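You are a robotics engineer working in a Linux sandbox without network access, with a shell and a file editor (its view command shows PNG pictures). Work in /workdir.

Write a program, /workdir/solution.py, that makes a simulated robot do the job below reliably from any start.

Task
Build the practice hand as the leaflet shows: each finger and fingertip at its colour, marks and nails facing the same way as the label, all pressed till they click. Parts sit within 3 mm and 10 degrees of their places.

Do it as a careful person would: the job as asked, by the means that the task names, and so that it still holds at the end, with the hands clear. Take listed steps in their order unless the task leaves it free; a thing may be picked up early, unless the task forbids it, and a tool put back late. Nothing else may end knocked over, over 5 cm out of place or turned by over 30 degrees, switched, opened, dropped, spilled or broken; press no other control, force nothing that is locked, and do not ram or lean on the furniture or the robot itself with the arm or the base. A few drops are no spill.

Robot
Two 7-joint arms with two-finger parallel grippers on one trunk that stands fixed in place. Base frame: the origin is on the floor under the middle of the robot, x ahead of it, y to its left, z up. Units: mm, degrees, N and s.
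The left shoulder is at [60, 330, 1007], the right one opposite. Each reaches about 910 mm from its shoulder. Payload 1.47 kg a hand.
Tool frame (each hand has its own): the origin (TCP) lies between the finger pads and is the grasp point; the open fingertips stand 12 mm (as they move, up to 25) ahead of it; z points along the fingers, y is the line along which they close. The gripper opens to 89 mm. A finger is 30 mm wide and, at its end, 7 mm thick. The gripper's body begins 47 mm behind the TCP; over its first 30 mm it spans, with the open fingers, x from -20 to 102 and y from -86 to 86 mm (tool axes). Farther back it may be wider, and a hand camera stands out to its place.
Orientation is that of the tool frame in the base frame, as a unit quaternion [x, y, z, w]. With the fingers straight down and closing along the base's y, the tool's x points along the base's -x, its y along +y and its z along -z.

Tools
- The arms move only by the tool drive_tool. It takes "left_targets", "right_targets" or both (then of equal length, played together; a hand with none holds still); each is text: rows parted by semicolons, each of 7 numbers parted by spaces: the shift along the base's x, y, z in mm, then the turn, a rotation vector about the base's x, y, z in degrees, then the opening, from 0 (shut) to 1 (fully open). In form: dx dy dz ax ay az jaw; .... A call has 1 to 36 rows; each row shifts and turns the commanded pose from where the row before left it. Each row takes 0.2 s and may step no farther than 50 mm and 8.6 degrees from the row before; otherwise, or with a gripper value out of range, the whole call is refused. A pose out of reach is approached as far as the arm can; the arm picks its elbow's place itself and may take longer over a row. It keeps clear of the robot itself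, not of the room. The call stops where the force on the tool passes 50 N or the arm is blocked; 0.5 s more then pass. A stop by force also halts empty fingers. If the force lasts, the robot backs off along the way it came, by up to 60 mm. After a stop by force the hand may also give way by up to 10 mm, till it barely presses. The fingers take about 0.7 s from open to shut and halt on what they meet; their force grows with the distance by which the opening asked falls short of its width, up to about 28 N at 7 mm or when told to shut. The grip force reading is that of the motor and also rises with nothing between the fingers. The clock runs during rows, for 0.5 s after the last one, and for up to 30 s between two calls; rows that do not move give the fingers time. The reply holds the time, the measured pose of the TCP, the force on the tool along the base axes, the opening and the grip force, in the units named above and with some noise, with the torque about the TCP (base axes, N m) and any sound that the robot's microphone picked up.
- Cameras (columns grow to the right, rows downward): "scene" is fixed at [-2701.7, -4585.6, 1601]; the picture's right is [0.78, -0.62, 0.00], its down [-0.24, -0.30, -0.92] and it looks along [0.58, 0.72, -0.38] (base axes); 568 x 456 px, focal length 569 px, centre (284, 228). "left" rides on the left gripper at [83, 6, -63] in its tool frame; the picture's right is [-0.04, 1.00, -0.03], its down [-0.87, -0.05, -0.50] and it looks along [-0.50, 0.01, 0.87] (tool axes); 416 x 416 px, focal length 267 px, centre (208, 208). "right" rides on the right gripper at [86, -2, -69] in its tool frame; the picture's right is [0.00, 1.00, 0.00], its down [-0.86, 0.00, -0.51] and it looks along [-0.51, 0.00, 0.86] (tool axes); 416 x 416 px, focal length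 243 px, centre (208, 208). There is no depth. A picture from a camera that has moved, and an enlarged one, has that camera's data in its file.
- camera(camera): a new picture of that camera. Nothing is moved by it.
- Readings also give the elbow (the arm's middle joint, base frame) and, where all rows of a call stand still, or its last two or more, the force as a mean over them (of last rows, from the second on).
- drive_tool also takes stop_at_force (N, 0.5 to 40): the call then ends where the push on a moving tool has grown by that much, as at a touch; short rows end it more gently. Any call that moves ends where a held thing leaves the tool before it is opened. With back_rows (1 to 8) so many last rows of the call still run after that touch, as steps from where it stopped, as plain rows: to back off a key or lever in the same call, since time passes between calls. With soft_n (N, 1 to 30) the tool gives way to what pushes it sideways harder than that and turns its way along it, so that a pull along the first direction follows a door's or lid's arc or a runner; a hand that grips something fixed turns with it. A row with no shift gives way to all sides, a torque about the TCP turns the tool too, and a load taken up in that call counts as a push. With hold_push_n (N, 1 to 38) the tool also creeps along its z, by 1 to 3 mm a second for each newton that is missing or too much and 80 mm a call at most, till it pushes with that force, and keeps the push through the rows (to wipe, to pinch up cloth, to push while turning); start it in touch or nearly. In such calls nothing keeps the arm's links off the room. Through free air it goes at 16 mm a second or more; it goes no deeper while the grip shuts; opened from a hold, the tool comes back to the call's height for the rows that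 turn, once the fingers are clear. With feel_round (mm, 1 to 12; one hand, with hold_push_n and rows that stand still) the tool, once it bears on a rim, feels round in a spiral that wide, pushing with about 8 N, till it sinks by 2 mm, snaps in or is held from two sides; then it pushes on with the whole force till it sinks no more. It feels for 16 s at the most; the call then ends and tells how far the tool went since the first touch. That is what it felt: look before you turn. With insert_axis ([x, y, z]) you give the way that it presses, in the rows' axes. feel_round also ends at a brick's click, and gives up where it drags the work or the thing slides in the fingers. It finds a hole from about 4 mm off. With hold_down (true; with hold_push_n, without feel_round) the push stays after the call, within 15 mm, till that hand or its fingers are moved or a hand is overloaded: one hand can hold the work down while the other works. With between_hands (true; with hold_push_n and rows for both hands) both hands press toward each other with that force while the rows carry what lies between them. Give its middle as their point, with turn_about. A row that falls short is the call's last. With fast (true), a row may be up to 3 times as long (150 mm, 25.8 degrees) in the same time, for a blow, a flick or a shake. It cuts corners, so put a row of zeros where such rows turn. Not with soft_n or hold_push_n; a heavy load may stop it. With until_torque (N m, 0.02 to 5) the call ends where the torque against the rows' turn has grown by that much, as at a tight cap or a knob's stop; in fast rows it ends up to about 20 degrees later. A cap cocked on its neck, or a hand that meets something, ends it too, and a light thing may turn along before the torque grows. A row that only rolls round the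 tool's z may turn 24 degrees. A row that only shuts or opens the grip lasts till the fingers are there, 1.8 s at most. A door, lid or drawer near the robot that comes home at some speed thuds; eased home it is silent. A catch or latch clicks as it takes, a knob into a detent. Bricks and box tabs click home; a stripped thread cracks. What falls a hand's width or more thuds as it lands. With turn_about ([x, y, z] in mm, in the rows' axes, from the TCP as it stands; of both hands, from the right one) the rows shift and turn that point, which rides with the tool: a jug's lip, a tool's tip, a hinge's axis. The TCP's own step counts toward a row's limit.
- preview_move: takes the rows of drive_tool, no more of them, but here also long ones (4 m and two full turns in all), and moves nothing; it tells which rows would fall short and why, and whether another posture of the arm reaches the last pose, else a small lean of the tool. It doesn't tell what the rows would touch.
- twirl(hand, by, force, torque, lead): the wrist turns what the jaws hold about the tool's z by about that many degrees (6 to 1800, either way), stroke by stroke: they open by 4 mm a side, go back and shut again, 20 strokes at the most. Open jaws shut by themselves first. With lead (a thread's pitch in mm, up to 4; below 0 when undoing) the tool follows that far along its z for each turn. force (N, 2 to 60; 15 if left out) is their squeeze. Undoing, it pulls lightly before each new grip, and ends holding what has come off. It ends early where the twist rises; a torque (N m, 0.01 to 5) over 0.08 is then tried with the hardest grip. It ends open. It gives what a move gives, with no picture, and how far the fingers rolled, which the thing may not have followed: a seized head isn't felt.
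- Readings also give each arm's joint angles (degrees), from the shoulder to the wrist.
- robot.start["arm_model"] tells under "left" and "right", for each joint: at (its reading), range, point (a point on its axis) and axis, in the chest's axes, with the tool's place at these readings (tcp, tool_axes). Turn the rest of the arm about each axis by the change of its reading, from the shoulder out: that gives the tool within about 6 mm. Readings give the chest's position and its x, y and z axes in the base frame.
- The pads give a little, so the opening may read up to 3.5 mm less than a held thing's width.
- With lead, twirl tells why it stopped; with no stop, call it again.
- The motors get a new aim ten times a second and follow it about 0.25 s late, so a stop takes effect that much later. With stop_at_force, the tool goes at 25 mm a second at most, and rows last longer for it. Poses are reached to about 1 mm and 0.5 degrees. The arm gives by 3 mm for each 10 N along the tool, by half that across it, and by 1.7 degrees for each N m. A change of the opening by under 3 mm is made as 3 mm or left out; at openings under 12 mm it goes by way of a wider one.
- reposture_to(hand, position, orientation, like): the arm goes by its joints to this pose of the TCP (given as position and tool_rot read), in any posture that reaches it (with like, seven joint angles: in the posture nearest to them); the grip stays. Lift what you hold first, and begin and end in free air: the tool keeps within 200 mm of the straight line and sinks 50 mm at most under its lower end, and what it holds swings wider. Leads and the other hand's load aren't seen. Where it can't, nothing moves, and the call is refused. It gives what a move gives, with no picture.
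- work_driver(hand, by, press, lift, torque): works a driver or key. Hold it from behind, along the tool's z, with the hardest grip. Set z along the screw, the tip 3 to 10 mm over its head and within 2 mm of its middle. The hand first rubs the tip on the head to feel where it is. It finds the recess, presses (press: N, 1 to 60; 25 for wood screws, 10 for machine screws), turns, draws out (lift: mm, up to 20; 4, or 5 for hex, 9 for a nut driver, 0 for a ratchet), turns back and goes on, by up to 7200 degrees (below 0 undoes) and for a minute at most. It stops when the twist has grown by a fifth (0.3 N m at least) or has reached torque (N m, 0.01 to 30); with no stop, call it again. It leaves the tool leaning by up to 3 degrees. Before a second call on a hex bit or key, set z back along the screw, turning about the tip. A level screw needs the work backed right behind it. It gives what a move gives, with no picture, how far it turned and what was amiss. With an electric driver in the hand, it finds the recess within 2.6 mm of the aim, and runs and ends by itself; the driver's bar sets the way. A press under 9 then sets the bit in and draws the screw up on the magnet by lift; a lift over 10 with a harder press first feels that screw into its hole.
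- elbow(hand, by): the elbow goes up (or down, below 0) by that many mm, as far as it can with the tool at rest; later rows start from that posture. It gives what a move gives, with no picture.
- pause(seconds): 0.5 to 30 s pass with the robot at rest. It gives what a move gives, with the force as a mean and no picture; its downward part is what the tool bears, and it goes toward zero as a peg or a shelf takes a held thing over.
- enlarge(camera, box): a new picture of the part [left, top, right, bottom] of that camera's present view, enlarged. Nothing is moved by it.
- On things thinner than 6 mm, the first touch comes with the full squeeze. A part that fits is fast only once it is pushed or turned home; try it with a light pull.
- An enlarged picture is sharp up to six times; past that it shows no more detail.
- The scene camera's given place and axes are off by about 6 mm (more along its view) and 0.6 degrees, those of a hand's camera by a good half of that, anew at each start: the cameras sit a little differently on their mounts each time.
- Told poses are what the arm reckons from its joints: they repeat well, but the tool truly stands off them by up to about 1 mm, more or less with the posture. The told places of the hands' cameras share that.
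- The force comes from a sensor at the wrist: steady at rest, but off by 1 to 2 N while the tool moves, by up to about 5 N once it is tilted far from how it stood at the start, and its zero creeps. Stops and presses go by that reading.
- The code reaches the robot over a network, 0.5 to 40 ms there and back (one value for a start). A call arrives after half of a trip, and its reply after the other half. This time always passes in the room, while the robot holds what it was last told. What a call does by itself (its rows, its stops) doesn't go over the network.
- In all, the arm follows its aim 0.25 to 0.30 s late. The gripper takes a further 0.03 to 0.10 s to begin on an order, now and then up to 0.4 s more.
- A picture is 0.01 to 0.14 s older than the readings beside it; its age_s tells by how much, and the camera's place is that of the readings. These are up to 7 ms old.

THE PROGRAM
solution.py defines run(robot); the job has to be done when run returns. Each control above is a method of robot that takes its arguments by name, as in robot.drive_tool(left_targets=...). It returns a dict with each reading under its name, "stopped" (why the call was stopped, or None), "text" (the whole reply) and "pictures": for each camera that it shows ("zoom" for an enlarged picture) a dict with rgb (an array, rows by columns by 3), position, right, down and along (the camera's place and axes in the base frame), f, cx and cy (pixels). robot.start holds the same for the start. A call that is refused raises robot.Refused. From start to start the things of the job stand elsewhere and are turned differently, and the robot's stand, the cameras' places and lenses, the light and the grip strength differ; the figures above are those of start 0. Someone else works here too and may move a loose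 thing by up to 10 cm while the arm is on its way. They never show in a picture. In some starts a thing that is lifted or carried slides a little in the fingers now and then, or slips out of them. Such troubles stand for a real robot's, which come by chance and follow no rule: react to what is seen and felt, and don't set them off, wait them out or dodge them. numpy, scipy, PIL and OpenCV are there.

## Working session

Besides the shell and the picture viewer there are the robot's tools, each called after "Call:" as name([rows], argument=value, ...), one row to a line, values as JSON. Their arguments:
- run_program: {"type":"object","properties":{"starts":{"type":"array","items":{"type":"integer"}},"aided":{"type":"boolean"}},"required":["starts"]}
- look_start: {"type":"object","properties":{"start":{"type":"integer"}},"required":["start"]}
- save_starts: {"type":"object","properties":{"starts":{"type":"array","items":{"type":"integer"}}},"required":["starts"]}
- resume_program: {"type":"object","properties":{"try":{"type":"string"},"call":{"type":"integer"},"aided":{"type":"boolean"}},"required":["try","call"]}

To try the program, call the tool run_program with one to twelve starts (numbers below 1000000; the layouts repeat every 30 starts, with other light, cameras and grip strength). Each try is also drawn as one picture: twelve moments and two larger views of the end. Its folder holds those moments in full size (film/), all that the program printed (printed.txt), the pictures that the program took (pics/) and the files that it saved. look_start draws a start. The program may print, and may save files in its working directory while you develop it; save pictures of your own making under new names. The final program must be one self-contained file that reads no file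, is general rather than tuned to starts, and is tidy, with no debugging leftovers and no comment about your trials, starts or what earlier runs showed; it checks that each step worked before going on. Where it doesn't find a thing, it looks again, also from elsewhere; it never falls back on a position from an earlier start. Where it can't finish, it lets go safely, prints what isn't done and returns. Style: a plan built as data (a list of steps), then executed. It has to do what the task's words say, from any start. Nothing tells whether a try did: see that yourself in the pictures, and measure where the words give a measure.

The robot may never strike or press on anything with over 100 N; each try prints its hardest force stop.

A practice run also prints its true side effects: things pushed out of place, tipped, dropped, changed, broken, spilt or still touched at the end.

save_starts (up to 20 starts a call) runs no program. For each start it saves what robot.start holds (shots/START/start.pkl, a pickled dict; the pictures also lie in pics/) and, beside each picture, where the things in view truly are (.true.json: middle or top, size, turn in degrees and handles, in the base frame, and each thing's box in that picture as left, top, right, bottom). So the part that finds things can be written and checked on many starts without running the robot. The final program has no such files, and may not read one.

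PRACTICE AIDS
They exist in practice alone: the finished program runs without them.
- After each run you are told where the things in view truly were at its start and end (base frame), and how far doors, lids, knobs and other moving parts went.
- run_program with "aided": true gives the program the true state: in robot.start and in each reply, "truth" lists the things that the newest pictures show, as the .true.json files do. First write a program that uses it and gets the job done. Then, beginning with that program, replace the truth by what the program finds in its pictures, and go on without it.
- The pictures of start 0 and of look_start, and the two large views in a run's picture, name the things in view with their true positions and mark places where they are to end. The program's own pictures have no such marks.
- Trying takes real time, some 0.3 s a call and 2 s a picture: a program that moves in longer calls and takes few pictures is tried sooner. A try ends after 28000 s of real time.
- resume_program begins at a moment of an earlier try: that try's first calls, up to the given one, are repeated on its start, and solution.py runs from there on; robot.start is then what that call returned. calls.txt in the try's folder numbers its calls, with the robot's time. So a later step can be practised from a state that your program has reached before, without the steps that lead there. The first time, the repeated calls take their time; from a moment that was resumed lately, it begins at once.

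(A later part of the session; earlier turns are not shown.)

```bash
cd /workdir; ls; ls src dev; wc -l src/*.py; ls -d */035_* 2>/dev/null | head -20; cat dev/lg.sh
```

```text
dev
pics
runs
shots
solution.py
src
start0
dev:
base0.py
base1.py
cal.pkl
collect.py
ds.py
ed.py
found_0.pkl
found_1.pkl
found_2.pkl
found_3.pkl
found_4.pkl
found_40.pkl
found_41.pkl
found_42.pkl
found_43.pkl
found_44.pkl
found_45.pkl
found_46.pkl
found_47.pkl
found_48.pkl
found_49.pkl
found_5.pkl
found_6.pkl
found_7.pkl
found_8.pkl
found_9.pkl
ins.py
inst_0.pkl
inst_1.pkl
inst_2.pkl
inst_3.pkl
inst_4.pkl
inst_40.pkl
inst_41.pkl
inst_42.pkl
inst_43.pkl
inst_44.pkl
inst_45.pkl
inst_46.pkl
inst_47.pkl
inst_48.pkl
inst_49.pkl
inst_5.pkl
inst_6.pkl
inst_7.pkl
inst_8.pkl
inst_9.pkl
kin.py
lg.sh
lib.py
mk.sh
models.py
mont.py
par.sh
params.py
rect.py
refine.py
res.py
sv.py
t_big.py
t_cal.py
t_cal2.py
t_col.py
t_col2.py
t_find.py
t_inh.py
t_inst.py
t_looks.py
t_noway.py
t_pad.py
t_plan.py
t_ref.py
t_show.py
t_tones.py
t_v.py
truths.pkl
truthtab.py
wrap.py

src:
a_geom.py
b_views.py
c_shapes.py
c_things.py
d_render.py
e_fit.py
f_calib.py
g_find.py
h_scene.py
i_room.py
j_plan.py
k_arms.py
l_look.py
m_build.py
   214 src/a_geom.py
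    62 src/b_views.py
    92 src/c_shapes.py
   109 src/c_things.py
    79 src/d_render.py
   133 src/e_fit.py
    89 src/f_calib.py
   141 src/g_find.py
   203 src/h_scene.py
    74 src/i_room.py
   235 src/j_plan.py
   109 src/k_arms.py
   155 src/l_look.py
   327 src/m_build.py
  2022 total
runs/035_start100
runs/035_start101
runs/035_start104
runs/035_start106
runs/035_start107
runs/035_start109
runs/035_start75
runs/035_start90
runs/035_start91
runs/035_start92
runs/035_start97
runs/035_start99
#!/bin/bash
# lg.sh run part
d=$(ls -d /workdir/runs/*$1 | tail -1)
sed -n "/PART $2/,/DONE $2/p" $d/log.txt | grep -v "jaw [1-9]" | sed 's/; the commanded pose.*measured one//; s/stopped in row [0-9]* ([a-z]* hand): //; s/{.beyond[^}]*}//; s/  */ /g; s/\[ /[/g' | awk '{k=$3 $4 $5 $7; if($3=="grip" && k==p) next; if($3=="grip") p=k; if($3=="next") p=""; print}' | cut -d' ' -f2- | cut -c1-170
```

```bash
cd /workdir; cat src/m_build.py
```

```text
# ---------------------------------------------------------------- taking, inserting and pressing

TRIES = 36


class Builder(Explorer):

    def __init__(self, robot):
        super().__init__(robot)
        self.stand_drawn_by, self.tried = np.zeros(3), []

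    def fit_part(self, name):
        """Brings a part to its place and presses it home, coming back from setbacks."""
        part, self.tried = self.scene.things[name], []
        for _ in range(TRIES):
            try:
                (self.deliver if self.hold else self.take)(part)
                self.tried.append(self.goal)
            except Setback as setback:
                print(f'{name}: {setback}')
                self.tried.append(self.goal)
                self.recover()
            if part.fitted:
                return
        raise Lost(f'the {name} would not go home')

    def recover(self):
        """Gets the busy hand clear, and finds what has left its grip."""
        side, tool = self.busy, self.arms.tool(self.busy)
        self.arms.shift(side, 20 * UP, 5, stop_at_force=15)
        self.unwind(Room(self.scene.relief()))
        try:
            self.check_hold()
        except Setback:
            part, self.scene.held, self.hold = self.scene.held, None, None
            self.hunt(part, tool[:3, 3])

    def take(self, part):
        arms, scene = self.arms, self.scene
        if part.pose is None:
            self.hunt(part, part.home[:3, 3])
        if part.kind == 'palm' and not part.upright:
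            self.hunt(part.base, part.base.middle)
        side, grip, room = self.line_up(part)
        T = part.pose @ grip.pose
        arms.set_jaw(side, room.widest(T, grip.width))
        self.lower_round(side, T, grip, room)
        if not 0.6 * grip.width < arms.set_jaw(side, 0) < grip.width + 6:
            arms.set_jaw(side, room.widest(T, grip.width))
            raise Setback('the grip missed it')
        scene.held, self.hold = part, Hold(side, Grip(invert(part.pose) @ arms.tool(side), arms.opening(side)))
        self.measure(self.look_at_load(), sag=0.6)
        self.hold.slack = 1 if part.upright else 8
        at_home = np.all(np.less(apart(part.pose, part.home), (part.depth / 3, 10)))
        if at_home and self.press(arms.clicks) or arms.shift(side, 15 * UP, 4, stop_at_force=14) and at_home:
            self.let_go(part.home)
            part.fitted = True
        else:
            arms.shift(side, 25 * UP, 10)
            self.check_hold()

    def line_up(self, part):
        """Hovers over the part till a fresh look bears out the chosen grip."""
        arms, scene, seen = self.arms, self.scene, False
        for _ in range(6):
            route = Route(scene, part, self.tried)
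            if not route.exists():
                self.make_way(part)
                raise Setback('there was no room to take it')
            side, grip = route.first_grip({side: arms.tool(side) for side in SIDES})
            T = part.pose @ grip.pose
            top = place(part.pose, part.hull)[:, 2].max() - point(T, 25 * UP)[2]
            hover = within_reach(side, shifted(T, (top + 20 + part.shape.radius / 2) * UP))
            if seen and side == self.busy and max(apart(arms.tool(side), hover)) < 25:
                arms.slide(side, hover, 5, stop_at_force=6)
                return side, grip, route.room
            arms.jaw[side] = min(grip.width + 40, FULL_OPENING)
            self.travel(side, hover)
            seen = scene.confirm(part, [self.look(side, around(part.middle, part.shape.radius + 22))])
            if not seen:
                self.hunt(part, part.middle)
        raise Setback('it does not keep still')

    def lower_round(self, side, T, grip, room):
        """Lowers the open pads round a part. Where they are to end just over the ground, they feel for it."""
        arms = self.arms
        gap = room.headroom(T, grip.width, grip.width + 5) + (finger_reach(arms.jaw[side]) - finger_reach(grip.width)) * T[2, 2]
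        touch = self.feel_down(side, T, beyond=gap + 2.5 if gap < 4 else 0)
        if touch is not None and touch + gap > 4:
            raise Setback('the pads met something on their way down')
        arms.slide(side, T if touch is None else shifted(T, (touch + gap) * UP), 2, still=1)

    def feel_down(self, side, T, beyond, slow=6):
        """Lowers the tool to that pose and so far beyond. Tells how high over the pose it touched, if it did."""
        arms, start = self.arms, self.arms.commanded(side)
        heights = np.minimum([30, slow, -beyond], start[2, 3] - T[2, 3])
        stops = [start, *shifted(T, heights[:, None] * UP)]
        if arms.drive(side, [P for A, B, step in zip(stops, stops[1:], (5, 5, 1.5)) for P in glide(side, A, B, step)], stop_at_force=3.5):
            return arms.tool(side)[2, 3] - T[2, 3]

    def look_at_load(self, *more):
        side = self.hold.side
        return self.look(side, np.vstack([place(self.arms.tool(side), self.load(side) * 1.2), *more]))

    def measure(self, view, sag=4):
        """Notes how the held part sits in the pads. One view hardly tells a sag from a shift, so the likely sag is given."""
        scene, hold, expected = self.scene, self.hold, view.load[0].pose
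        T, score = scene.settle(scene.held, expected, [view], scene.covers(scene.held, [view]), (sag, hold.slack, 1, 8, 8, 4),
                                axes(view.tool[:3, 1], UP), trust=0.025)
        if score > (0.12 if max(apart(T, expected)) < 12 else 0.25):
            hold.grip, view.load[0].pose = replace(hold.grip, pose=invert(T) @ view.tool), T

    def deliver(self, part):
        """Takes the held part to its next stop."""
        scene, clicks = self.scene, self.arms.clicks
        kind, stop = Route(scene, part, self.tried).next_stop(self.hold.side, self.hold.grip)
        if kind in ('start', 'spot'):
            return self.set_down(stop)
        base = part.base if kind == 'home' else scene.things[kind]
        seat = invert(base.pose) @ stop
        self.insert(base, seat, force=10 if kind == 'home' else 6)
        if kind != 'home':
            self.let_go(base.pose @ seat)
            return scene.confirm(part, self.look_around(part.middle, part.shape.radius + 30, 2))
        clicked = self.press(clicks)
        self.let_go(part.home)
        part.fitted = clicked
        if not clicked:
            raise Setback('it did not click')

    def set_down(self, stop):
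        side, planned = self.hold.side, self.hold.grip.pose
        self.travel(side, shifted(stop @ planned, 30 * UP))
        self.measure(self.look_at_load())
        if max(apart(planned, self.hold.grip.pose)) > 8:
            raise Setback('it has shifted in the grip')
        for _ in range(2):
            touch = self.feel_down(side, stop @ self.hold.grip.pose, beyond=8, slow=10) or 0
            self.check_hold()
            if touch < 4:
                break
        if touch > 12:
            self.scene.note_clutter(stop[:3, 3])
            raise Setback('its place is taken')
        self.let_go(stop)

    def insert(self, base, seat, force):
        """Puts the held part into a seat on the base, with no more than that force."""
        arms, scene, hold, part = self.arms, self.scene, self.hold, self.scene.held
        side, clicks = hold.side, arms.clicks
        # Held by its wrist, the palm fills the camera's view.
        blind = part.kind == 'palm' and not part.upright

        def tool_at(height, spin=0):
            return shifted(base.pose @ seat @ spun(spin) @ hold.grip.pose, height * UP)

        def look_at_base():
            view = self.look(side, around(point(base.pose, seat[:3, 3]), 110))
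            return view, blind or scene.confirm(scene.whole(base), [view], CONFIRMED - 0.05)

        planned = tool_at(0)
        self.travel(side, tool_at(part.depth + (20 if blind else 60)))
        afar, seen = look_at_base()
        if not seen:
            self.hunt(scene.whole(base), base.middle)
        if max(apart(planned, tool_at(0))) > 8:
            raise Setback(f'the {base.name} has moved')
        self.travel(side, tool_at(part.depth + 14))
        near = self.look_at_load(around(point(base.pose, seat[:3, 3]), 30 if part.round else 65))
        self.measure(near)
        if not blind:
            scene.refine(base, [near, afar])
        if max(apart(planned, tool_at(0))) > 10:
            raise Setback('it has shifted in the grip')
        spin = (0, 0, 5, -5)[hold.misses % 4]
        arms.slide(side, tool_at(part.depth + 5, spin), 3, stop_at_force=6)
        self.feel_down(side, tool_at(0, spin), beyond=2, slow=30)
        inside = np.clip(arms.tool(side)[2, 3] - 3, tool_at(0.72 * part.depth)[2, 3], tool_at(part.depth)[2, 3])
        if arms.tool(side)[2, 3] < tool_at(0.55 * part.depth)[2, 3] or self.ease_in(inside, force):
            return
        arms.drive(side, hold_push_n=force, feel_round=4, insert_axis=DOWNWARD)
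        sunk = self.ease_in(inside, force)
        look_at_base()
        if arms.clicks == clicks and (not sunk or norm((arms.tool(side) - tool_at(0))[:2, 3]) > 5 + hold.slack / 2):
            hold.misses += 1
            arms.shift(side, part.depth * UP, 3)
            raise Setback('it would not go in')

    def ease_in(self, height, force):
        """Pushes down and gives way sideways. Tells whether the tool gets below that height."""
        self.check_hold()
        self.arms.bear_down(self.hold.side, force, soft=1)
        self.check_hold()
        return self.arms.tool(self.hold.side)[2, 3] < height

    def press(self, clicks):
        """Presses harder and harder till the part clicks, or slides in the pads. Tells whether it has clicked."""
        arms, side = self.arms, self.hold.side
        lowest = (self.scene.held.home @ self.hold.grip.pose)[2, 3] - 4
        for force in (16, 25, 32, 38):
            self.check_hold()
            if arms.clicks == clicks and arms.tool(side)[2, 3] > lowest:
                arms.bear_down(side, force, soft=2)
        return arms.clicks > clicks

    def let_go(self, T):
        """Leaves the held part at that pose, and draws the hand clear of it."""
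        arms, scene, part, side = self.arms, self.scene, self.scene.held, self.hold.side
        tool = arms.tool(side)
        arms.set_jaw(side, Room(scene.relief()).widest(tool, self.hold.grip.width))
        part.pose, scene.held, self.hold = T, None, None
        top = place(T, part.hull)[:, 2].max() - point(tool, 25 * UP)[2]
        arms.shift(side, (top + 15) * UP if part.round else -50 * tool[:3, 2], 10, still=1)

    def push(self, stroke):
        """Pushes a thing along the table, and tells how far it went."""
        arms, scene, side, thing, before = self.arms, self.scene, stroke.side, stroke.thing, stroke.thing.middle
        arms.jaw[side] = 0
        self.travel(side, shifted(stroke.start, 35 * UP))
        touch = self.feel_down(side, stroke.start, beyond=0)
        if touch is None or touch < 3:
            arms.slide(side, shifted(stroke.end, (0 if touch is None else touch + 1) * UP), 2.5, still=8, stop_at_force=22)
            scene.put(thing, shifted(thing.pose, stroke.by + (arms.tool(side) - stroke.end)[:3, 3] * [1, 1, 0]))
            arms.shift(side, -12 * unit(stroke.by), 4, stop_at_force=10)
        arms.shift(side, 30 * UP, 5, stop_at_force=10)
        self.hunt(scene.whole(thing), thing.middle)
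        return thing.middle - before

    def make_way(self, part):
        """Where no grip takes the part home: looks afresh, then draws the stand nearer or pushes something aside."""
        scene = self.scene

        def helps(stroke):
            thing = part if stroke.thing.flat else stroke.thing
            before, thing.pose = thing.pose, shifted(thing.pose, stroke.by)
            exists, thing.pose = Route(scene, part).exists(), before
            return exists

        views = self.look_around(part.middle, 170, 4)
        for other in scene.known([part]):
            if other.round and not other.fitted and norm(other.middle - part.middle) < 90 and not scene.confirm(other, views, FOUND):
                scene.find(other, views)
        for view in views:
            scene.carve(view)
        self.hunt(part, part.middle)
        route = Route(scene, part)
        if np.isinf(route.put[1]).all():
            self.draw_stand_near(self.spare_reach(np.zeros((1, 3)))[0] + 15)
        elif not route.exists() and (strokes := list(islice(push_strokes(scene, loosening_pushes(scene, part)), 8))):
            self.push(next(filter(helps, strokes), strokes[0]))

    def shift_stand(self, fault):
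        """Pushes the stand as long as a shift lessens the fault, which is given as a function of shifts."""
        stand = self.scene.things['stand']
        for _ in range(4):
            shifts = np.vstack([np.zeros(3), free_shifts(self.scene, stand, 44)])
            faults = fault(shifts)
            pushes = [(stand, shifts[k]) for k in np.argsort(faults + norm(shifts) / 4) if faults[k] < faults[0] - 7]
            if not (stroke := next(push_strokes(self.scene, pushes[:40]), None)):
                return
            self.stand_drawn_by += self.push(stroke)

    def spare_reach(self, shifts):
        """How much reach is left over the farthest fingertip's place, for each of these shifts of the stand."""
        tops = place(self.scene.things['palm'].home, [SOCKETS[colour] + (FINGER_LENGTH[colour] + 45) * UP for colour in COLOURS])
        tools = pose(tops + shifts[:, None], TOOL_DOWN)
        return np.max([posture(side, tools).spare for side in SIDES], 0).reshape(len(shifts), -1).min(1)

    def draw_stand_near(self, least_spare=5):
        """Pushes the stand toward the robot: a little for ease, and further only to have that much reach to spare."""
        def fault(shifts):
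            spare, drawn = self.spare_reach(shifts), norm(self.stand_drawn_by + shifts)
            return np.maximum([15 - spare, 6 * (least_spare - spare), 2 * (drawn - 38)], 0).sum(0)

        self.shift_stand(fault)

    def put_stand_back(self):
        self.shift_stand(lambda shifts: np.maximum(norm(self.stand_drawn_by + shifts) - 36, 0))

    def inspect(self):
        """Looks at the finished hand from three sides."""
        scene = self.scene
        hand = scene.whole(scene.things['stand'])
        views = self.look_around(hand.middle, 130, 3, tilt=45)
        scene.confirm(hand, views)
        for part in scene.members(hand)[1:]:
            T, score = scene.settle(part, part.home, views, scene.covers(part, views), trust=0.05)
            distance, angle = apart(T, part.home)
            if score < CONFIRMED / 2 or distance > 3 or angle > 30:
                print(f'The {part.name} clicked, but it does not look right in its place.')

    def withdraw(self):
        """Puts down what is still held, and takes the hands clear."""
        if self.hold:
            with suppress(Setback):
                self.set_down(self.scene.held.pose)
        if self.busy:
            with suppress(Setback):
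                self.travel(self.busy, PARKED[self.busy])


# ---------------------------------------------------------------- the job

ORDER = ('teal', 'yellow', 'red', 'pink', 'purple')
PLAN = [
    ('survey',),
    ('find_parts',),
    ('draw_stand_near',),
    ('fit_part', 'palm'),
    *(('fit_part', f'{colour} finger') for colour in ORDER),
    *(('fit_part', f'{colour} tip') for colour in ORDER),
    ('put_stand_back',),
    ('inspect',),
]


def run(robot):
    builder = Builder(robot)
    for number, (step, *arguments) in enumerate(PLAN):
        try:
            getattr(builder, step)(*arguments)
        except (Lost, Setback, robot.Refused) as trouble:
            print(f'Stopped: {trouble}. Not done:', ', '.join(' '.join(step).replace('_', ' ') for step in PLAN[number:]))
            break
    builder.withdraw()
```

```bash
cd /workdir; cat src/k_arms.py src/l_look.py src/i_room.py
```

```text
# ---------------------------------------------------------------- driving the arms

MOST_ROWS = 36
DOWNWARD = [0, 0, -1]


class Setback(Exception):
    """Something went otherwise than planned; a new look and a new try may mend it."""


class Lost(Exception):
    """The job cannot go on."""


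class Arms:
    """The robot's controls, in terms of poses."""

    def __init__(self, robot):
        self.robot, self.reading = robot, robot.start
        self.jaw = {side: self.opening(side) for side in SIDES}
        self.lens = {side: View(robot.start['pictures'][side]) for side in SIDES}
        self.mount = {side: invert(self.tool(side)) @ self.lens[side].told for side in SIDES}
        self.correction = dict.fromkeys(SIDES, np.eye(4))
        self.aim, self.clicks, self.pushing = {side: self.tool(side) for side in SIDES}, 0, False

    def tool(self, side):
        return pose(self.reading[f'{side}_position'], Rotation.from_quat(self.reading[f'{side}_tool_rot']).as_matrix())

    def opening(self, side):
        return self.reading[f'{side}_opening']

    def commanded(self, side):
        """The pose from which the next rows count. The tool comes to rest a little off it."""
        aim, tool = self.aim[side], self.tool(side)
        return halfway(aim, tool) if max(apart(aim, tool)) < 1.3 else tool

    def drive(self, side, poses=(), still=2, **options):
        """Runs through the poses, a row each, and then stands still for some rows. Tells why it stopped, if it did."""
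        poses = list(poses)
        poses += [poses[-1] if poses else self.commanded(side)] * still
        while poses:
            track = np.array([self.commanded(side)] + poses)
            turns = rotvec(track[1:, :3, :3] @ track[:-1, :3, :3].swapaxes(1, 2))
            rows = np.column_stack([np.diff(track[:, :3, 3], axis=0), turns])
            parts = np.maximum(norm(rows[:, :3]) / 49, norm(turns) / 8.5).astype(int) + 1
            if parts.max() > 3:
                return 'off its way'
            count = np.searchsorted(parts.cumsum(), MOST_ROWS, 'right')
            rows = np.repeat((rows / parts[:, None])[:count], parts[:count], 0)
            text = ';'.join(' '.join(f'{value:.3f}' for value in (*row, self.jaw[side] / FULL_OPENING)) for row in rows)
            self.reading = self.robot.drive_tool(**{f'{side}_targets': text}, **options)
            self.aim[side], self.pushing = track[count], 'hold_push_n' in options
            self.clicks += any('heard' in line and 'snap' in line for line in self.reading['text'].splitlines())
            if self.reading['stopped'] or 'out of reach' in self.reading['text']:
                return self.reading['stopped'] or 'out of reach'
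            del poses[:count]

    def bear_down(self, side, force, soft):
        """Pushes down with that force, giving way to any sideways push that is more than soft."""
        self.drive(side, still=13, hold_push_n=force, soft_n=soft, insert_axis=DOWNWARD)

    def slide(self, side, goal, step, **options):
        return self.drive(side, glide(side, self.tool(side), goal, step), **options)

    def shift(self, side, by, step, **options):
        return self.slide(side, shifted(self.tool(side), by), step, **options)

    def set_jaw(self, side, opening):
        # A push lasts beyond its call, and would throw the hand down as the pads let go.
        if self.pushing:
            self.bear_down(side, 3, soft=2)
        self.jaw[side] = min(opening, FULL_OPENING)
        self.drive(side, still=3)
        return self.opening(side)

    def joints(self, side):
        return np.array(self.reading[f'{side}_joint angles'])

    def wound_up(self, side):
        """Whether the arm is far from its usual posture, or where it may flip into another one."""
        joints = self.joints(side)
        return abs(posture(side, self.tool(side)).joints[0] - joints).max() > 45 or wrist_tipping(joints) or joints[3] < STRAIGHT_ELBOW

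    def reposture(self, side, T, joints):
        """Takes the arm by its joints to that pose and posture. Tells whether it went."""
        with suppress(self.robot.Refused):
            self.reading = self.robot.reposture_to(hand=side, position=T[:3, 3].tolist(), like=joints.tolist(),
                                                   orientation=Rotation.from_matrix(T[:3, :3]).as_quat().tolist())
            return not self.reading['stopped']
        return False

    def aimed(self, side, target, distance, azimuth, tilt, yaw):
        """The tool's pose from which its camera has the target in the open part of its picture."""
        sight = heading(azimuth) * np.sin(np.radians(tilt)) - UP * np.cos(np.radians(tilt))
        R = axes(sight, heading(yaw)) @ axes(self.mount[side][:3, :3] @ (0, -0.21, 1), EX).T
        return pose(target - sight * distance - R @ self.mount[side][:3, 3], R)

    def picture(self, side, points=None):
        """A view from that hand's camera, enlarged to these points if any are given."""
        lens = self.lens[side]
        lens.camera = self.tool(side) @ self.mount[side] @ self.correction[side]
        at = np.array([(0, 0), lens.size]) if points is None else np.clip(lens.project(points), 0, lens.size)
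        half = int(np.clip(np.ptp(at, axis=0).max(), lens.size[0] / 6, lens.size[0]) / 2)
        middle = np.clip((at.min(0) + at.max(0)) / 2, half, lens.size - half).astype(int)
        reply = self.robot.enlarge(camera=side, box=np.append(middle - half, middle + half).tolist())
        picture = reply['pictures']['zoom']
        return View(picture, side, camera_pose(picture) @ invert(self.mount[side]), self.opening(side), self.correction[side])


# ---------------------------------------------------------------- getting about and looking

ROUGH_TABLE = 760
PARKED = {side: pose((330, 420 * np.sign(SHOULDER[side][1]), 1120), TOOL_DOWN) for side in SIDES}
# Views over all that the arms reach: x and y looked at, distance, bearing and tilt of the look, yaw of the tool.
LOOKOUTS = {'left': [(660, 40, 440, -45, 18, 45), (620, 200, 440, -100, 12, -95),
                     (680, 330, 450, 60, 20, 0), (660, 400, 440, 0, 10, 70)],
            'right': [(660, -300, 350, 60, 18, 0), (680, -130, 350, -60, 18, 75),
                      (660, -20, 350, 45, 18, -60), (640, -220, 350, 0, 5, -30)]}


@dataclass
class Hold:
    """A part in a hand, how far it may have slid across its axis, and how often it has failed to go in."""
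    side: str
    grip: Grip
    slack: float = 1
    misses: int = 0


def around(centre, radius):
    return centre + radius * unit(lattice(*[(-1, 0, 1)] * 3))


class Explorer:
    """Moves one arm at a time clear of everything, and keeps the scene up to date."""

    def __init__(self, robot):
        self.arms = Arms(robot)
        self.scene = self.hold = self.busy = self.goal = None
        self.white = {}

    def survey(self):
        arms, views = self.arms, []
        for side in SIDES:
            arms.jaw[side] = FULL_OPENING
            arms.shift(side, (PARKED[side] - arms.tool(side))[2, 3] * UP, 40)
            arms.reposture(side, PARKED[side], posture(side, PARKED[side]).joints[0])
            arms.slide(side, PARKED[side], 40)
        for side in SIDES:
            own = []
            for x, y, *look in LOOKOUTS[side]:
                arms.slide(side, within_reach(side, arms.aimed(side, np.array([x, y, ROUGH_TABLE]), *look)), 40)
                own.append(arms.picture(side))
            arms.slide(side, PARKED[side], 40)
            self.white[side] = table_colour(own, ROUGH_TABLE)
            views += [classified(view, self.white[side], ROUGH_TABLE) for view in own]
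        arms.correction, table = calibrate(views, ROUGH_TABLE)
        self.scene = Scene(table)
        self.scene.take_in(views)

    def load(self, side):
        """Points on what that hand holds, in the tool's frame."""
        if self.hold and self.hold.side == side:
            return place(invert(self.hold.grip.pose), self.scene.held.shape.corners[::7, 0])
        return np.zeros((1, 3))

    def bulk(self, side):
        """The openings that the hand passes through on its next move, and its load."""
        opening = self.arms.opening(side)
        return sorted([opening, opening if self.hold else self.arms.jaw[side]]), self.load(side)

    def travel(self, side, goal, room=None):
        """Takes the tool over everything to that pose, once the other arm is out of the way."""
        arms, room = self.arms, room or Room(self.scene.relief())
        if self.busy == OTHER[side]:
            self.travel(self.busy, PARKED[self.busy], room)
        self.busy = side
        self.goal = goal = within_reach(side, goal)
        if np.any(np.greater(apart(arms.tool(side), goal), (90, 15))):
            self.unwind(room)
        start = arms.tool(side)
        ways = [room.way(side, [start, *vias, goal], *self.bulk(side)) for vias in ([], [drawn_in(side, start), drawn_in(side, goal)])]
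        way = max(ways, key=lambda way: min(posture(side, way).ease().min(), -3))
        over_start, over_goal = (shifted(end, (over - end)[2, 3] * UP) for end, over in ((start, way[0]), (goal, way[-1])))
        across = [T for A, B in zip([way[0], *way], way) for T in glide(side, A, B, 30)]
        stopped = arms.drive(side, [*glide(side, start, over_start, 20), *across, way[-1], *glide(side, over_goal, goal, 10)])
        self.check_hold()
        if stopped or max(apart(arms.tool(side), goal)) > 12:
            raise Setback(f'the {side} arm did not get there ({stopped})')

    def unwind(self, room):
        """Where the busy arm is wound up: takes it into its usual posture, by the first of some ways that is clear."""
        arms, side = self.arms, self.busy
        if not arms.wound_up(side):
            return
        if (lack := 30 - room.spare(side, arms.tool(side)[None], *self.bulk(side))[0]) > 5:
            arms.shift(side, lack * UP, 15)
        share, joints = np.linspace(0, 1, 25)[1:, None], arms.joints(side)
        ends = posture(side, within_reach(side, shifted(drawn_in(side, arms.tool(side)), lattice([0], [0], (0, 80, 160, 260))))).joints
        ways = [joints + share * (end - joints) + np.sin(np.pi * share) * bow * np.eye(7)[1] for bow in (0, -15, 15, -30, 30) for end in ends]
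        way = max(ways, key=lambda way: np.minimum(room.spare(side, tool_poses(side, way), *self.bulk(side)), 20).sum())
        legs = np.array([leg[-1] for leg in np.array_split(way, abs(way[-1] - joints).max() // 50 + 1)])
        all(arms.reposture(side, T, leg) for T, leg in zip(tool_poses(side, legs), legs))

    def check_hold(self):
        if self.hold and self.arms.opening(self.hold.side) < self.hold.grip.width - 6:
            raise Setback(f'the {self.scene.held.name} is no longer in the grip')

    def look(self, side, points):
        view = classified(self.arms.picture(side, points), self.white[side], self.scene.table)
        if self.hold:
            view.load = [replace(self.scene.held, pose=view.tool @ invert(self.hold.grip.pose))]
        return view

    def look_around(self, centre, radius, count, tilt=27):
        """Views of a place from several sides."""
        side = min(SIDES, key=lambda side: norm(centre - SHOULDER[side]) - 60 * (side == self.busy))
        if self.hold:
            side = self.hold.side
        azimuth, yaw, distance = lattice(range(0, 360, 20), range(0, 360, 20), (280, 360, 440)).T
        tools, room = self.arms.aimed(side, centre, distance[:, None], azimuth, tilt, yaw), Room(self.scene.relief())
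        eyes = point(tools, self.arms.mount[side][:3, 3])
        sights = eyes[:, None] + (centre - eyes)[:, None] * np.linspace(0, 0.6, 25)[:, None]
        clear = np.min([posture(side, tools).ease(), room.headroom(tools, FULL_OPENING, FULL_OPENING, 11) - 25,
                        room.arm_headroom(side, tools), room.clearance(tools, self.load(side), 14) - 20, room.above(sights, 14)], 0)
        cost, views = 10 * np.maximum(-clear, 0) + norm(lean_and_yaw(tools)[0]) + distance / 3, []
        if not self.hold:
            self.arms.jaw[side] = FULL_OPENING
        for _ in range(count):
            k = np.argmin(cost + abs(twist(side, tools) - twist(side, self.arms.tool(side))) / 5)
            self.travel(side, tools[k], room)
            views.append(self.look(side, around(centre, radius)))
            cost += 2 * np.maximum(100 - abs((azimuth - azimuth[k] + 180) % 360 - 180), 0)
        return views

    def hunt(self, thing, centre):
        """Looks for a thing around a point, and then all over the table."""
        scene = self.scene
        spots = zone_grid(170, scene.table).reshape(-1, 3)
        spots = sorted(spots[scene.at_hand(spots)], key=lambda spot: norm(spot - centre))
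        for spot in [np.append(centre[:2], scene.table)] + spots:
            with suppress(Setback):
                views = self.look_around(spot, 110 + thing.shape.radius, 3)
                if thing.pose is not None and scene.confirm(thing, views, FOUND) or scene.find(thing, views):
                    return
        raise Lost(f'the {thing.name} is nowhere to be seen')

    def find_parts(self):
        scene = self.scene
        rack = scene.things['rack']
        for thing in rack, scene.things['stand'], scene.things['palm']:
            if thing.pose is None:
                self.hunt(thing, np.append(ZONE.mean(0), scene.table))
        views = [view for x in (-105, 105) for view in self.look_around(point(rack.pose, (x, 0, 0)), 155, 3)]
        parts = [thing for thing in scene.things.values() if thing.round]
        for part in parts + parts:
            scene.find(part, views)
        scene.confirm(rack, views)
        for part in parts:
            if part.pose is None:
                with suppress(Lost):
                    self.hunt(part, rack.middle)


# ---------------------------------------------------------------- room for the arm

# The gripper's body, its neck, the block at its back and the camera, as boxes in the tool's frame.
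BODY = np.array([((-20, -50, -78), (30, 50, -47)), ((-38, -48, -170), (40, 48, -79)), ((-60, -18, -122), (-38, 18, -80)),
                 ((30, -24, -100), (102, 28, -52)), ((102, -24, -96), (110, 28, -64))])


def hull_points(boxes, step):
    """Points on the boxes' faces, but for the faces that look along y, which always stand upright."""
    points = []
    for low, high in boxes:
        grid = lattice(*(np.linspace(a, b, int(np.ceil((b - a) / step)) + 1) for a, b in zip(low, high)))
        points.append(grid[((grid == low) | (grid == high))[:, ::2].any(1)])
    return np.concatenate(points).astype(np.float32)


@cache
def gripper_points(width, opening):
    """Points on the gripper as it moves between two openings, in groups by the gap that they keep sideways."""
    shut, wide = finger_boxes(width), finger_boxes(opening)
    shut[:, 0, 1], shut[:, 1, 1] = np.minimum(shut, wide)[:, 0, 1], np.maximum(shut, wide)[:, 1, 1]
    return [(hull_points(BODY, 14), 7), (hull_points(shut[4:], 8), 4), (hull_points(shut[:4], 4), 1)]


class Room:
    """The free space above a map of heights."""

    def __init__(self, relief):
        self.relief, self.grown = relief, {}

    def above(self, points, gap):
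        """How far each set of points lies above all that is within that gap of it."""
        if gap not in self.grown:
            self.grown[gap] = cv2.dilate(self.relief, disc(gap) if gap < 10 else np.ones((2 * gap, 2 * gap), np.uint8))
        return (points[..., 2] - self.grown[gap][cells(points)]).min(-1)

    def clearance(self, poses, points, gap):
        """The same for these points as they are carried by each of the poses."""
        batches = np.array_split(poses.reshape(-1, 4, 4), poses.size // 1600 + 1)
        return np.concatenate([self.above(place(batch, points), gap) for batch in batches]).reshape(poses.shape[:-2])

    def headroom(self, tools, width, opening, more=0):
        """How far the gripper could sink from each of these poses."""
        return np.min([self.clearance(tools, points, gap + more) - gap // 4
                       for points, gap in gripper_points(round(width), round(opening))], 0)

    def arm_headroom(self, side, tools):
        arm = posture(side, tools)
        forearm = arm.wrist[:, None] - arm.forearm[:, None] * np.arange(0, 250, 60)[:, None]
        points = np.concatenate([place(tools, lattice([0], [0], (-200, -247, -290))), forearm], 1)
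        return np.minimum(self.above(points, 26) - 55, self.above(points, 48) - 38)

    def widest(self, T, width):
        """The opening with which to go round something of that width at this pose."""
        least = min(self.headroom(T, width, width + 5), 1) - 0.3
        return next(min(width + more, FULL_OPENING) for more in (16, 12, 9, 7, 5)
                    if more == 5 or self.headroom(T, width, min(width + 2 * more - 5, 110)) >= least)

    def spare(self, side, tools, openings, load):
        """How far a travelling arm and its load could sink from each of these poses."""
        return np.min([self.headroom(tools, *openings, 11), self.clearance(tools, load, 14), self.arm_headroom(side, tools) + 10], 0)

    def way(self, side, stops, openings, load):
        """Tool poses through these stops, raised so that the gripper and its load pass over everything."""
        path = np.concatenate([stops[:1]] + [glide(side, A, B, 24) for A, B in zip(stops, stops[1:])])
        for _ in range(2):
            z = path[:, 2, 3] + np.maximum(14 - self.spare(side, path, openings, load), 0)
            for _ in range(len(z)**2):
                z[1:-1] = np.maximum(z[1:-1], (z[:-2] + z[2:]) / 2)
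            path[:, 2, 3] = z
            path = within_reach(side, path)
        return path
```

```bash
cd /workdir; cat src/j_plan.py
```

```text
# ---------------------------------------------------------------- how to hold a part, and where to change the hold

EYE, SIGHT = (85, 0, -66), np.linspace(0.12, 0.8, 12)[:, None]


@dataclass
class Grip:
    """The tool's pose in a part's frame, the part's width between the pads, and what speaks against this hold."""
    pose: np.ndarray
    width: float
    cost: float = 0


def side_grips(width, span, spins, leans, depths, lows):
    """Holds across a part's axis, which the pads must cover somewhere within the span.

    The tool is spun about that axis and leans from it. Its pads reach so low, and some depth past the axis."""
    spin, lean, depth, low = lattice(spins, leans, depths, lows).T
    R, reach = turn(lean[:, None] * EY) @ TOOL_DOWN, finger_reach(width)
    pad_end = np.column_stack([15 * abs(R[:, 0, 0]) - depth, 0 * depth, low - 15 * R[:, 2, 0]])
    poses = spun(spin) @ pose(pad_end - reach * R[:, :, 2], R)
    x, _, z = np.moveaxis(place(invert(poses), lattice([0], [0], np.arange(*span))), -1, 0)
    covered = ramp(np.min([15 - abs(x), reach - z, z - reach + 38], 0), -1, 3).sum(1)
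    return [Grip(T @ flip, width, 6 / length) for flip in spun([0, 180]) for T, length in zip(poses, covered) if length > 2.5]


def grips(part):
    """Holds for the part when it stands, the usual ones for it as it lies now, and further ones for tight places."""
    up, further = bearing(part.pose[2, :3]), []
    if part.kind == 'palm':
        standing = side_grips(29, (84, 112), (0, 180), (0, 8, 16, 25, 35), [20], [88])
        lying = [grip for lean, depth in product((45, 52, 60, 75, 90, 105, 120), (3, 7, 11))
                 for grip in side_grips(56, (0, 26), [90 * np.sign(up)], [lean], [depth], [below_flare(lean, depth)])]
    else:
        length = 17 if part.kind == 'tip' else part.shape.high[2] - 9
        lows = (1.5, 6) if part.kind == 'tip' else (length - 24, length - 11)
        standing = side_grips(17, (0, length), range(0, 360, 15), (0, 10, 20, 32, 44, 56), (15, 7), lows)
        lows = (1.5, length - 8) + ((-1, -3) if part.kind == 'tip' else (length / 2 - 7, length - 18))
        lying = side_grips(17, (0, length), [up], (30, 37, 45, 52, 60), (6.5, 4), lows)
        further = side_grips(17, (0, length), up + np.arange(-18, 19, 9), (30, 37, 45, 52, 60, *range(70, 151, 10)),
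                             (6.5, 4), np.arange(-22.5, length - 4, 4))
        ends = part.shape.low[2], part.shape.high[2]
        further += [Grip(spun(up + lean, np.mean(ends) * UP) @ pose((finger_reach(np.ptp(ends)) - depth, aside, 0), axes(-EX, sign * EY)),
                         np.ptp(ends), 4 - depth / 5 + abs(aside) / 10)
                    for lean, depth, aside, sign in product((0, 20, -20, 35, -35), (6, 3), (0, 9, -9), (1, -1))]

    def clears_body(grip):
        points = place(invert(grip.pose), part.hull)[:, None]
        return not np.all((points > BODY[:, 0] - 3) & (points < BODY[:, 1] + 3), -1).any()

    return [list(filter(clears_body, group)) for group in ((standing, [], []) if part.upright else (standing, lying, further))]


def below_flare(lean, depth):
    """How low the pads must reach on the palm's wrist for their upper edge to stay below its flare."""
    lean = np.radians(lean)
    return 27 - 30 * np.sin(lean) - max(0, (4.5 + depth) / np.tan(lean))


def free_spots(scene, room, radius, count=7):
    """Places near the stand that are level within that radius and have the most room around them."""
    grid = zone_grid(1, 0)
    grid[..., 2] = room.relief
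    level = (cv2.morphologyEx(room.relief, cv2.MORPH_GRADIENT, disc(1)) < 1) & (scene.inland > 0)
    low = room.relief < scene.table + BOARD_THICKNESS + 1
    level, low = (cv2.distanceTransform(area.astype(np.uint8), cv2.DIST_L2, 3)[::5, ::5] for area in (level & low, low))
    grid, inland = grid[::5, ::5], scene.inland[::5, ::5]
    merit = (np.minimum(low, 70) - norm(grid - scene.things['stand'].middle) / 12 - abs(reach_to(grid) - 560) / 5
             - np.maximum(110 - inland, 0) / 2 - 1000 * ((level < radius) | (inland < 50)))
    spots = []
    while len(spots) < count and merit.max() > -500:
        spots.append(grid[np.unravel_index(merit.argmax(), merit.shape)])
        merit[norm(grid - spots[-1]) < 70] = -1000
    return spots


class Route:
    """The cheapest ways for a part from where it is to its home, with stops at which the hold is changed.

    Tool poses cost more for each time that they have been tried."""

    def __init__(self, scene, part, tried=()):
        self.part, self.tried, self.room = part, tried, Room(scene.relief([part]))
        self.kinds, self.stops = map(np.array, zip(('start', part.pose), ('home', part.home), *self.stopovers(scene)))
        on_end = (part.kind == 'palm') & (self.kinds == 'spot') & (self.stops[:, 2, 2] > 0.9)
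        self.drop = np.select([on_end | (self.kinds == 'stand'), self.kinds == 'spot'], [10, 3.5])
        standing, lying, further = grips(part)
        many = 400 if part.kind == 'finger' else 100
        self.grips = lying + self.best(standing, 1, many) + (self.best(further, 0, 120) if lying else self.best(standing, 0, many))
        self.put, self.take = self.costs(self.grips)
        toll = 5 + norm(self.stops[:, :3, 3] - part.home[:3, 3]) / 500 + 12 * (on_end | (self.kinds == 'palm'))
        toll[:2] = 30, 0
        self.rest = np.where(self.kinds == 'home', 0, 1000.0)
        for _ in range(4):
            self.onward = (self.put + self.rest[:, None, None]).min(0)
            self.rest = np.minimum(self.rest, toll + (self.take + self.onward).min((1, 2), initial=np.inf))

    def stopovers(self, scene):
        """Free spots on the table, and the holes or the peg that keep the part upright, either way round."""
        part, rests = self.part, []
        if not part.upright:
            R = turn(-bearing(part.pose[:3, 2]) * UP) @ part.pose[:3, :3]
            rests.append(axes(EX, R[:, 0]) if part.round else R)
        if part.kind != 'finger':
            rests.append(np.eye(3))
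        outline = part.shape.corners[::7, 0]
        for R, spot in product(rests, free_spots(scene, self.room, 42 if part.kind == 'palm' else 18)):
            T = spun(range(0, 360, 30), spot) @ pose(-R @ (0, 0, part.shape.middle[2]), R)
            T = shifted(T, -scene.gap(part, T)[:, None] * UP)
            yield from (('spot', stop) for stop in T[self.room.clearance(T, outline, 9) > -0.5])
        if part.kind == 'palm':
            yield from (('stand', stop) for stop in part.home @ spun((0, 180)))
        if part.kind == 'finger':
            for name, holes in ('rack', RACK_HOLES), ('palm', sorted(set(SOCKETS.values()) - {part.seat})):
                T = np.array([scene.things[name].pose @ spun(spin, hole) for hole, spin in product(holes, (0, 180))])
                yield from ((name, stop) for stop in T[self.room.above(T[:, None, :3, 3], 11) > -3])

    def best(self, grips, stop, count):
        """So many grips that are cheap at this stop, with the tool turned in as many ways as may be."""
        cost = self.costs(grips, [stop])[1, 0].min(1)
        grips = [grips[k] for k in np.argsort(cost) if cost[k] < np.inf]
        rank = crowding(9.1 * np.reshape([grip.pose[:3, 1:3] for grip in grips], (-1, 6)) + 10.5)
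        return [grips[k] for k in np.argsort(np.sort(cost)[:len(rank)] + rank / 2)[:count]]

    def costs(self, grips, stops=slice(None), grace=0):
        """What it costs to put the part down, and to take it up: at each stop, with each grip, by each hand."""
        tools = self.stops[stops, None] @ np.reshape([grip.pose for grip in grips], (-1, 4, 4))
        widths, own = np.reshape([(grip.width, grip.cost) for grip in grips], (-1, 2)).T
        lean = np.degrees(np.arccos(-tools[..., 2, 2].clip(-1, 1)))
        cost = np.full((2, *lean.shape, 2), np.inf)
        for width in set(widths):
            stop, grip = np.nonzero((widths == width) & (lean < 64 + 2 * grace) & (abs(tools[..., 2, 1]) < 0.35))
            if not len(stop):
                continue
            T, drop, at_home = tools[stop, grip], self.drop[stops][stop], self.kinds[stops][stop] == 'home'
            tight, roomy = (self.room.headroom(T, width, width + 5 - 2 * grace, more) - 0.5 for more in (0, 3))
            base = own[grip] + (lean[stop, grip] / 50)**2 + at_home * lean[stop, grip] / 5
            base += np.maximum(-tight, 0) / 5 + 1.5 * (roomy < np.minimum(tight, 0) - 1)
            sights = point(T, EYE)[:, None] * SIGHT + self.stops[stops][stop, None, :3, 3] * (1 - SIGHT)
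            base += 1.5 * (self.room.above(sights, 4) < -12)
            for before in self.tried:
                base += 2.5 * np.exp(-(norm((T - before)[:, :2, 3]) / 30)**2 - 3 * np.square(T - before)[:, :3, :3].sum((1, 2)))
            base = np.where([tight < -drop - grace * (drop > 0), tight < 0], np.inf, base)
            for k, side in enumerate(SIDES):
                arm, above, higher = (posture(side, shifted(T, height * UP)) for height in (0, 22, 60))
                ease = np.minimum(arm.ease(), above.ease()) + grace
                ease[self.room.arm_headroom(side, T) < -3 * grace] = -1
                strain = 2 * np.exp(-abs(ease) / 20) + np.maximum(-higher.spare, 0) / 3 + wrist_tipping(arm.joints)
                cost[:, stop, grip, k] = base + np.where(ease < 0, np.inf, strain)
        return cost

    def exists(self):
        return (self.take[0] + self.onward).min(initial=np.inf) < 1000

    def first_grip(self, tools):
        """The hand and the grip to begin with. Of equals, that is best which a tool is nearest to."""
        totals = self.take[0] + self.onward
        for (g, grip), (k, side) in product(enumerate(self.grips), enumerate(SIDES)):
            distance, angle = apart(tools[side], self.stops[0] @ grip.pose)
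            totals[g, k] += min(angle / 20, 1.5) if distance < 150 else 1.5
        g, k = np.unravel_index(totals.argmin(), totals.shape)
        return SIDES[k], self.grips[g]

    def next_stop(self, side, grip):
        """The kind and the pose of the stop to go to with this hold, which is never quite as it was planned."""
        totals = self.costs([grip], grace=2)[0, :, 0, SIDES.index(side)] + self.rest
        return self.kinds[totals.argmin()], self.stops[totals.argmin()]


# ---------------------------------------------------------------- how to push a thing along the table

def free_shifts(scene, thing, longest):
    """The level shifts that take the thing neither into one that won't give way nor to the table's edge."""
    shifts = heading(np.arange(0.0, 360, 10))[:, None] * np.arange(4, longest + 1, 4)[:, None]
    points = place(thing.pose, thing.shape.corners[::3, 0])
    room = Room(scene.relief([other for other in scene.known() if other.lying] + scene.members(thing)))
    moved = points + shifts[:, :, None]
    free = room.above(moved, 1) > min(room.above(points, 1), 0) - 3
    free &= scene.inland[cells(moved)].min(-1) > min(scene.inland[cells(points)].min(), 45 if thing.round else 25)
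    return shifts[np.minimum.accumulate(free, 1)]


def loosening_pushes(scene, part):
    """Things to push and their shifts, roughly those first that leave the part with the most room."""
    neighbours = [thing for thing in scene.known([part])
                  if thing.lying and norm(thing.middle - part.middle) < thing.shape.radius + part.shape.radius]
    pushes, gains = [], []
    for thing in neighbours + [scene.things['rack'] if part.upright and part.round else part]:
        crowd = cv2.GaussianBlur(np.float32(scene.relief([thing]) > scene.table + BOARD_THICKNESS + 3), None, 14)
        points, shifts = place(thing.pose, thing.hull), free_shifts(scene, thing, 20 if thing.flat else 40)
        for by in shifts[norm(shifts) > 14]:
            pushes.append((thing, by))
            gains.append(np.mean(crowd[cells(points)] - crowd[cells(points + by)]) + RANDOM.normal(0, 0.03))
    return [pushes[k] for k in np.argsort(gains)[::-1]]


@dataclass
class Stroke:
    """A push of a thing by the shut pads of a hand, which go from the start to the end."""
    thing: Thing
    by: np.ndarray
    side: str
    start: np.ndarray
    end: np.ndarray


def push_stroke(scene, thing, by):
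    """The lowest stroke that there is room for, or None. The bare stand is pushed by its peg."""
    points, way, strokes = place(thing.pose, thing.shape.corners[:, 0]), unit(by), {}
    centre = points.mean(0) if thing.round else thing.middle
    if scene.members(thing) == [scene.things['stand']]:
        points = points[points[:, 2] > scene.things['palm'].home[2, 3]]
        points = np.vstack([points, points - 18 * UP])
    along, across, height = (points - centre).dot(axes(UP, way)).T
    crowded, cleared = Room(scene.relief()), Room(scene.relief(scene.members(thing)))
    for side, yaw, lean in product(SIDES, range(0, 360, 90), (0, 10, 20, 30)):
        R = turn(lean * unit(np.cross(centre - SHOULDER[side], UP))) @ turn((bearing(way) + yaw) * UP) @ TOOL_DOWN
        half_length, half_width = (8, 15) if yaw % 180 else (15, 8)
        met = (along - (height - height.min()) * (R[:, 2] @ way) / R[2, 2])[abs(across) < abs(across).min() + half_width].min()
        touching = centre + height.min() * UP + way * (met - half_length) - finger_reach(0) * R[:, 2]
        path = pose(touching + way * np.linspace(-16, norm(by), 20)[:, None], R)
        rise = 2 - min(cleared.headroom(path, 0, 0, 1).min(), crowded.headroom(path[0], 0, 0, 3),
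                       crowded.clearance(path[0], hull_points(BODY, 14), 22), 0)
        path = shifted(path, rise * UP)
        reached = posture(side, shifted(path, 40 * UP)).ease().min() > 0 and crowded.arm_headroom(side, path).min() > 0
        if reached and rise < (11.5 if thing.round else 16):
            strokes[rise + (lean + half_length) / 10 + abs(twist(side, path[0])) / 200] = Stroke(thing, by, side, path[0], path[-1])
    return strokes[min(strokes)] if strokes else None


def push_strokes(scene, pushes):
    """Strokes for those of these pushes that there is room for."""
    return filter(None, (push_stroke(scene, thing, by) for thing, by in pushes))
```

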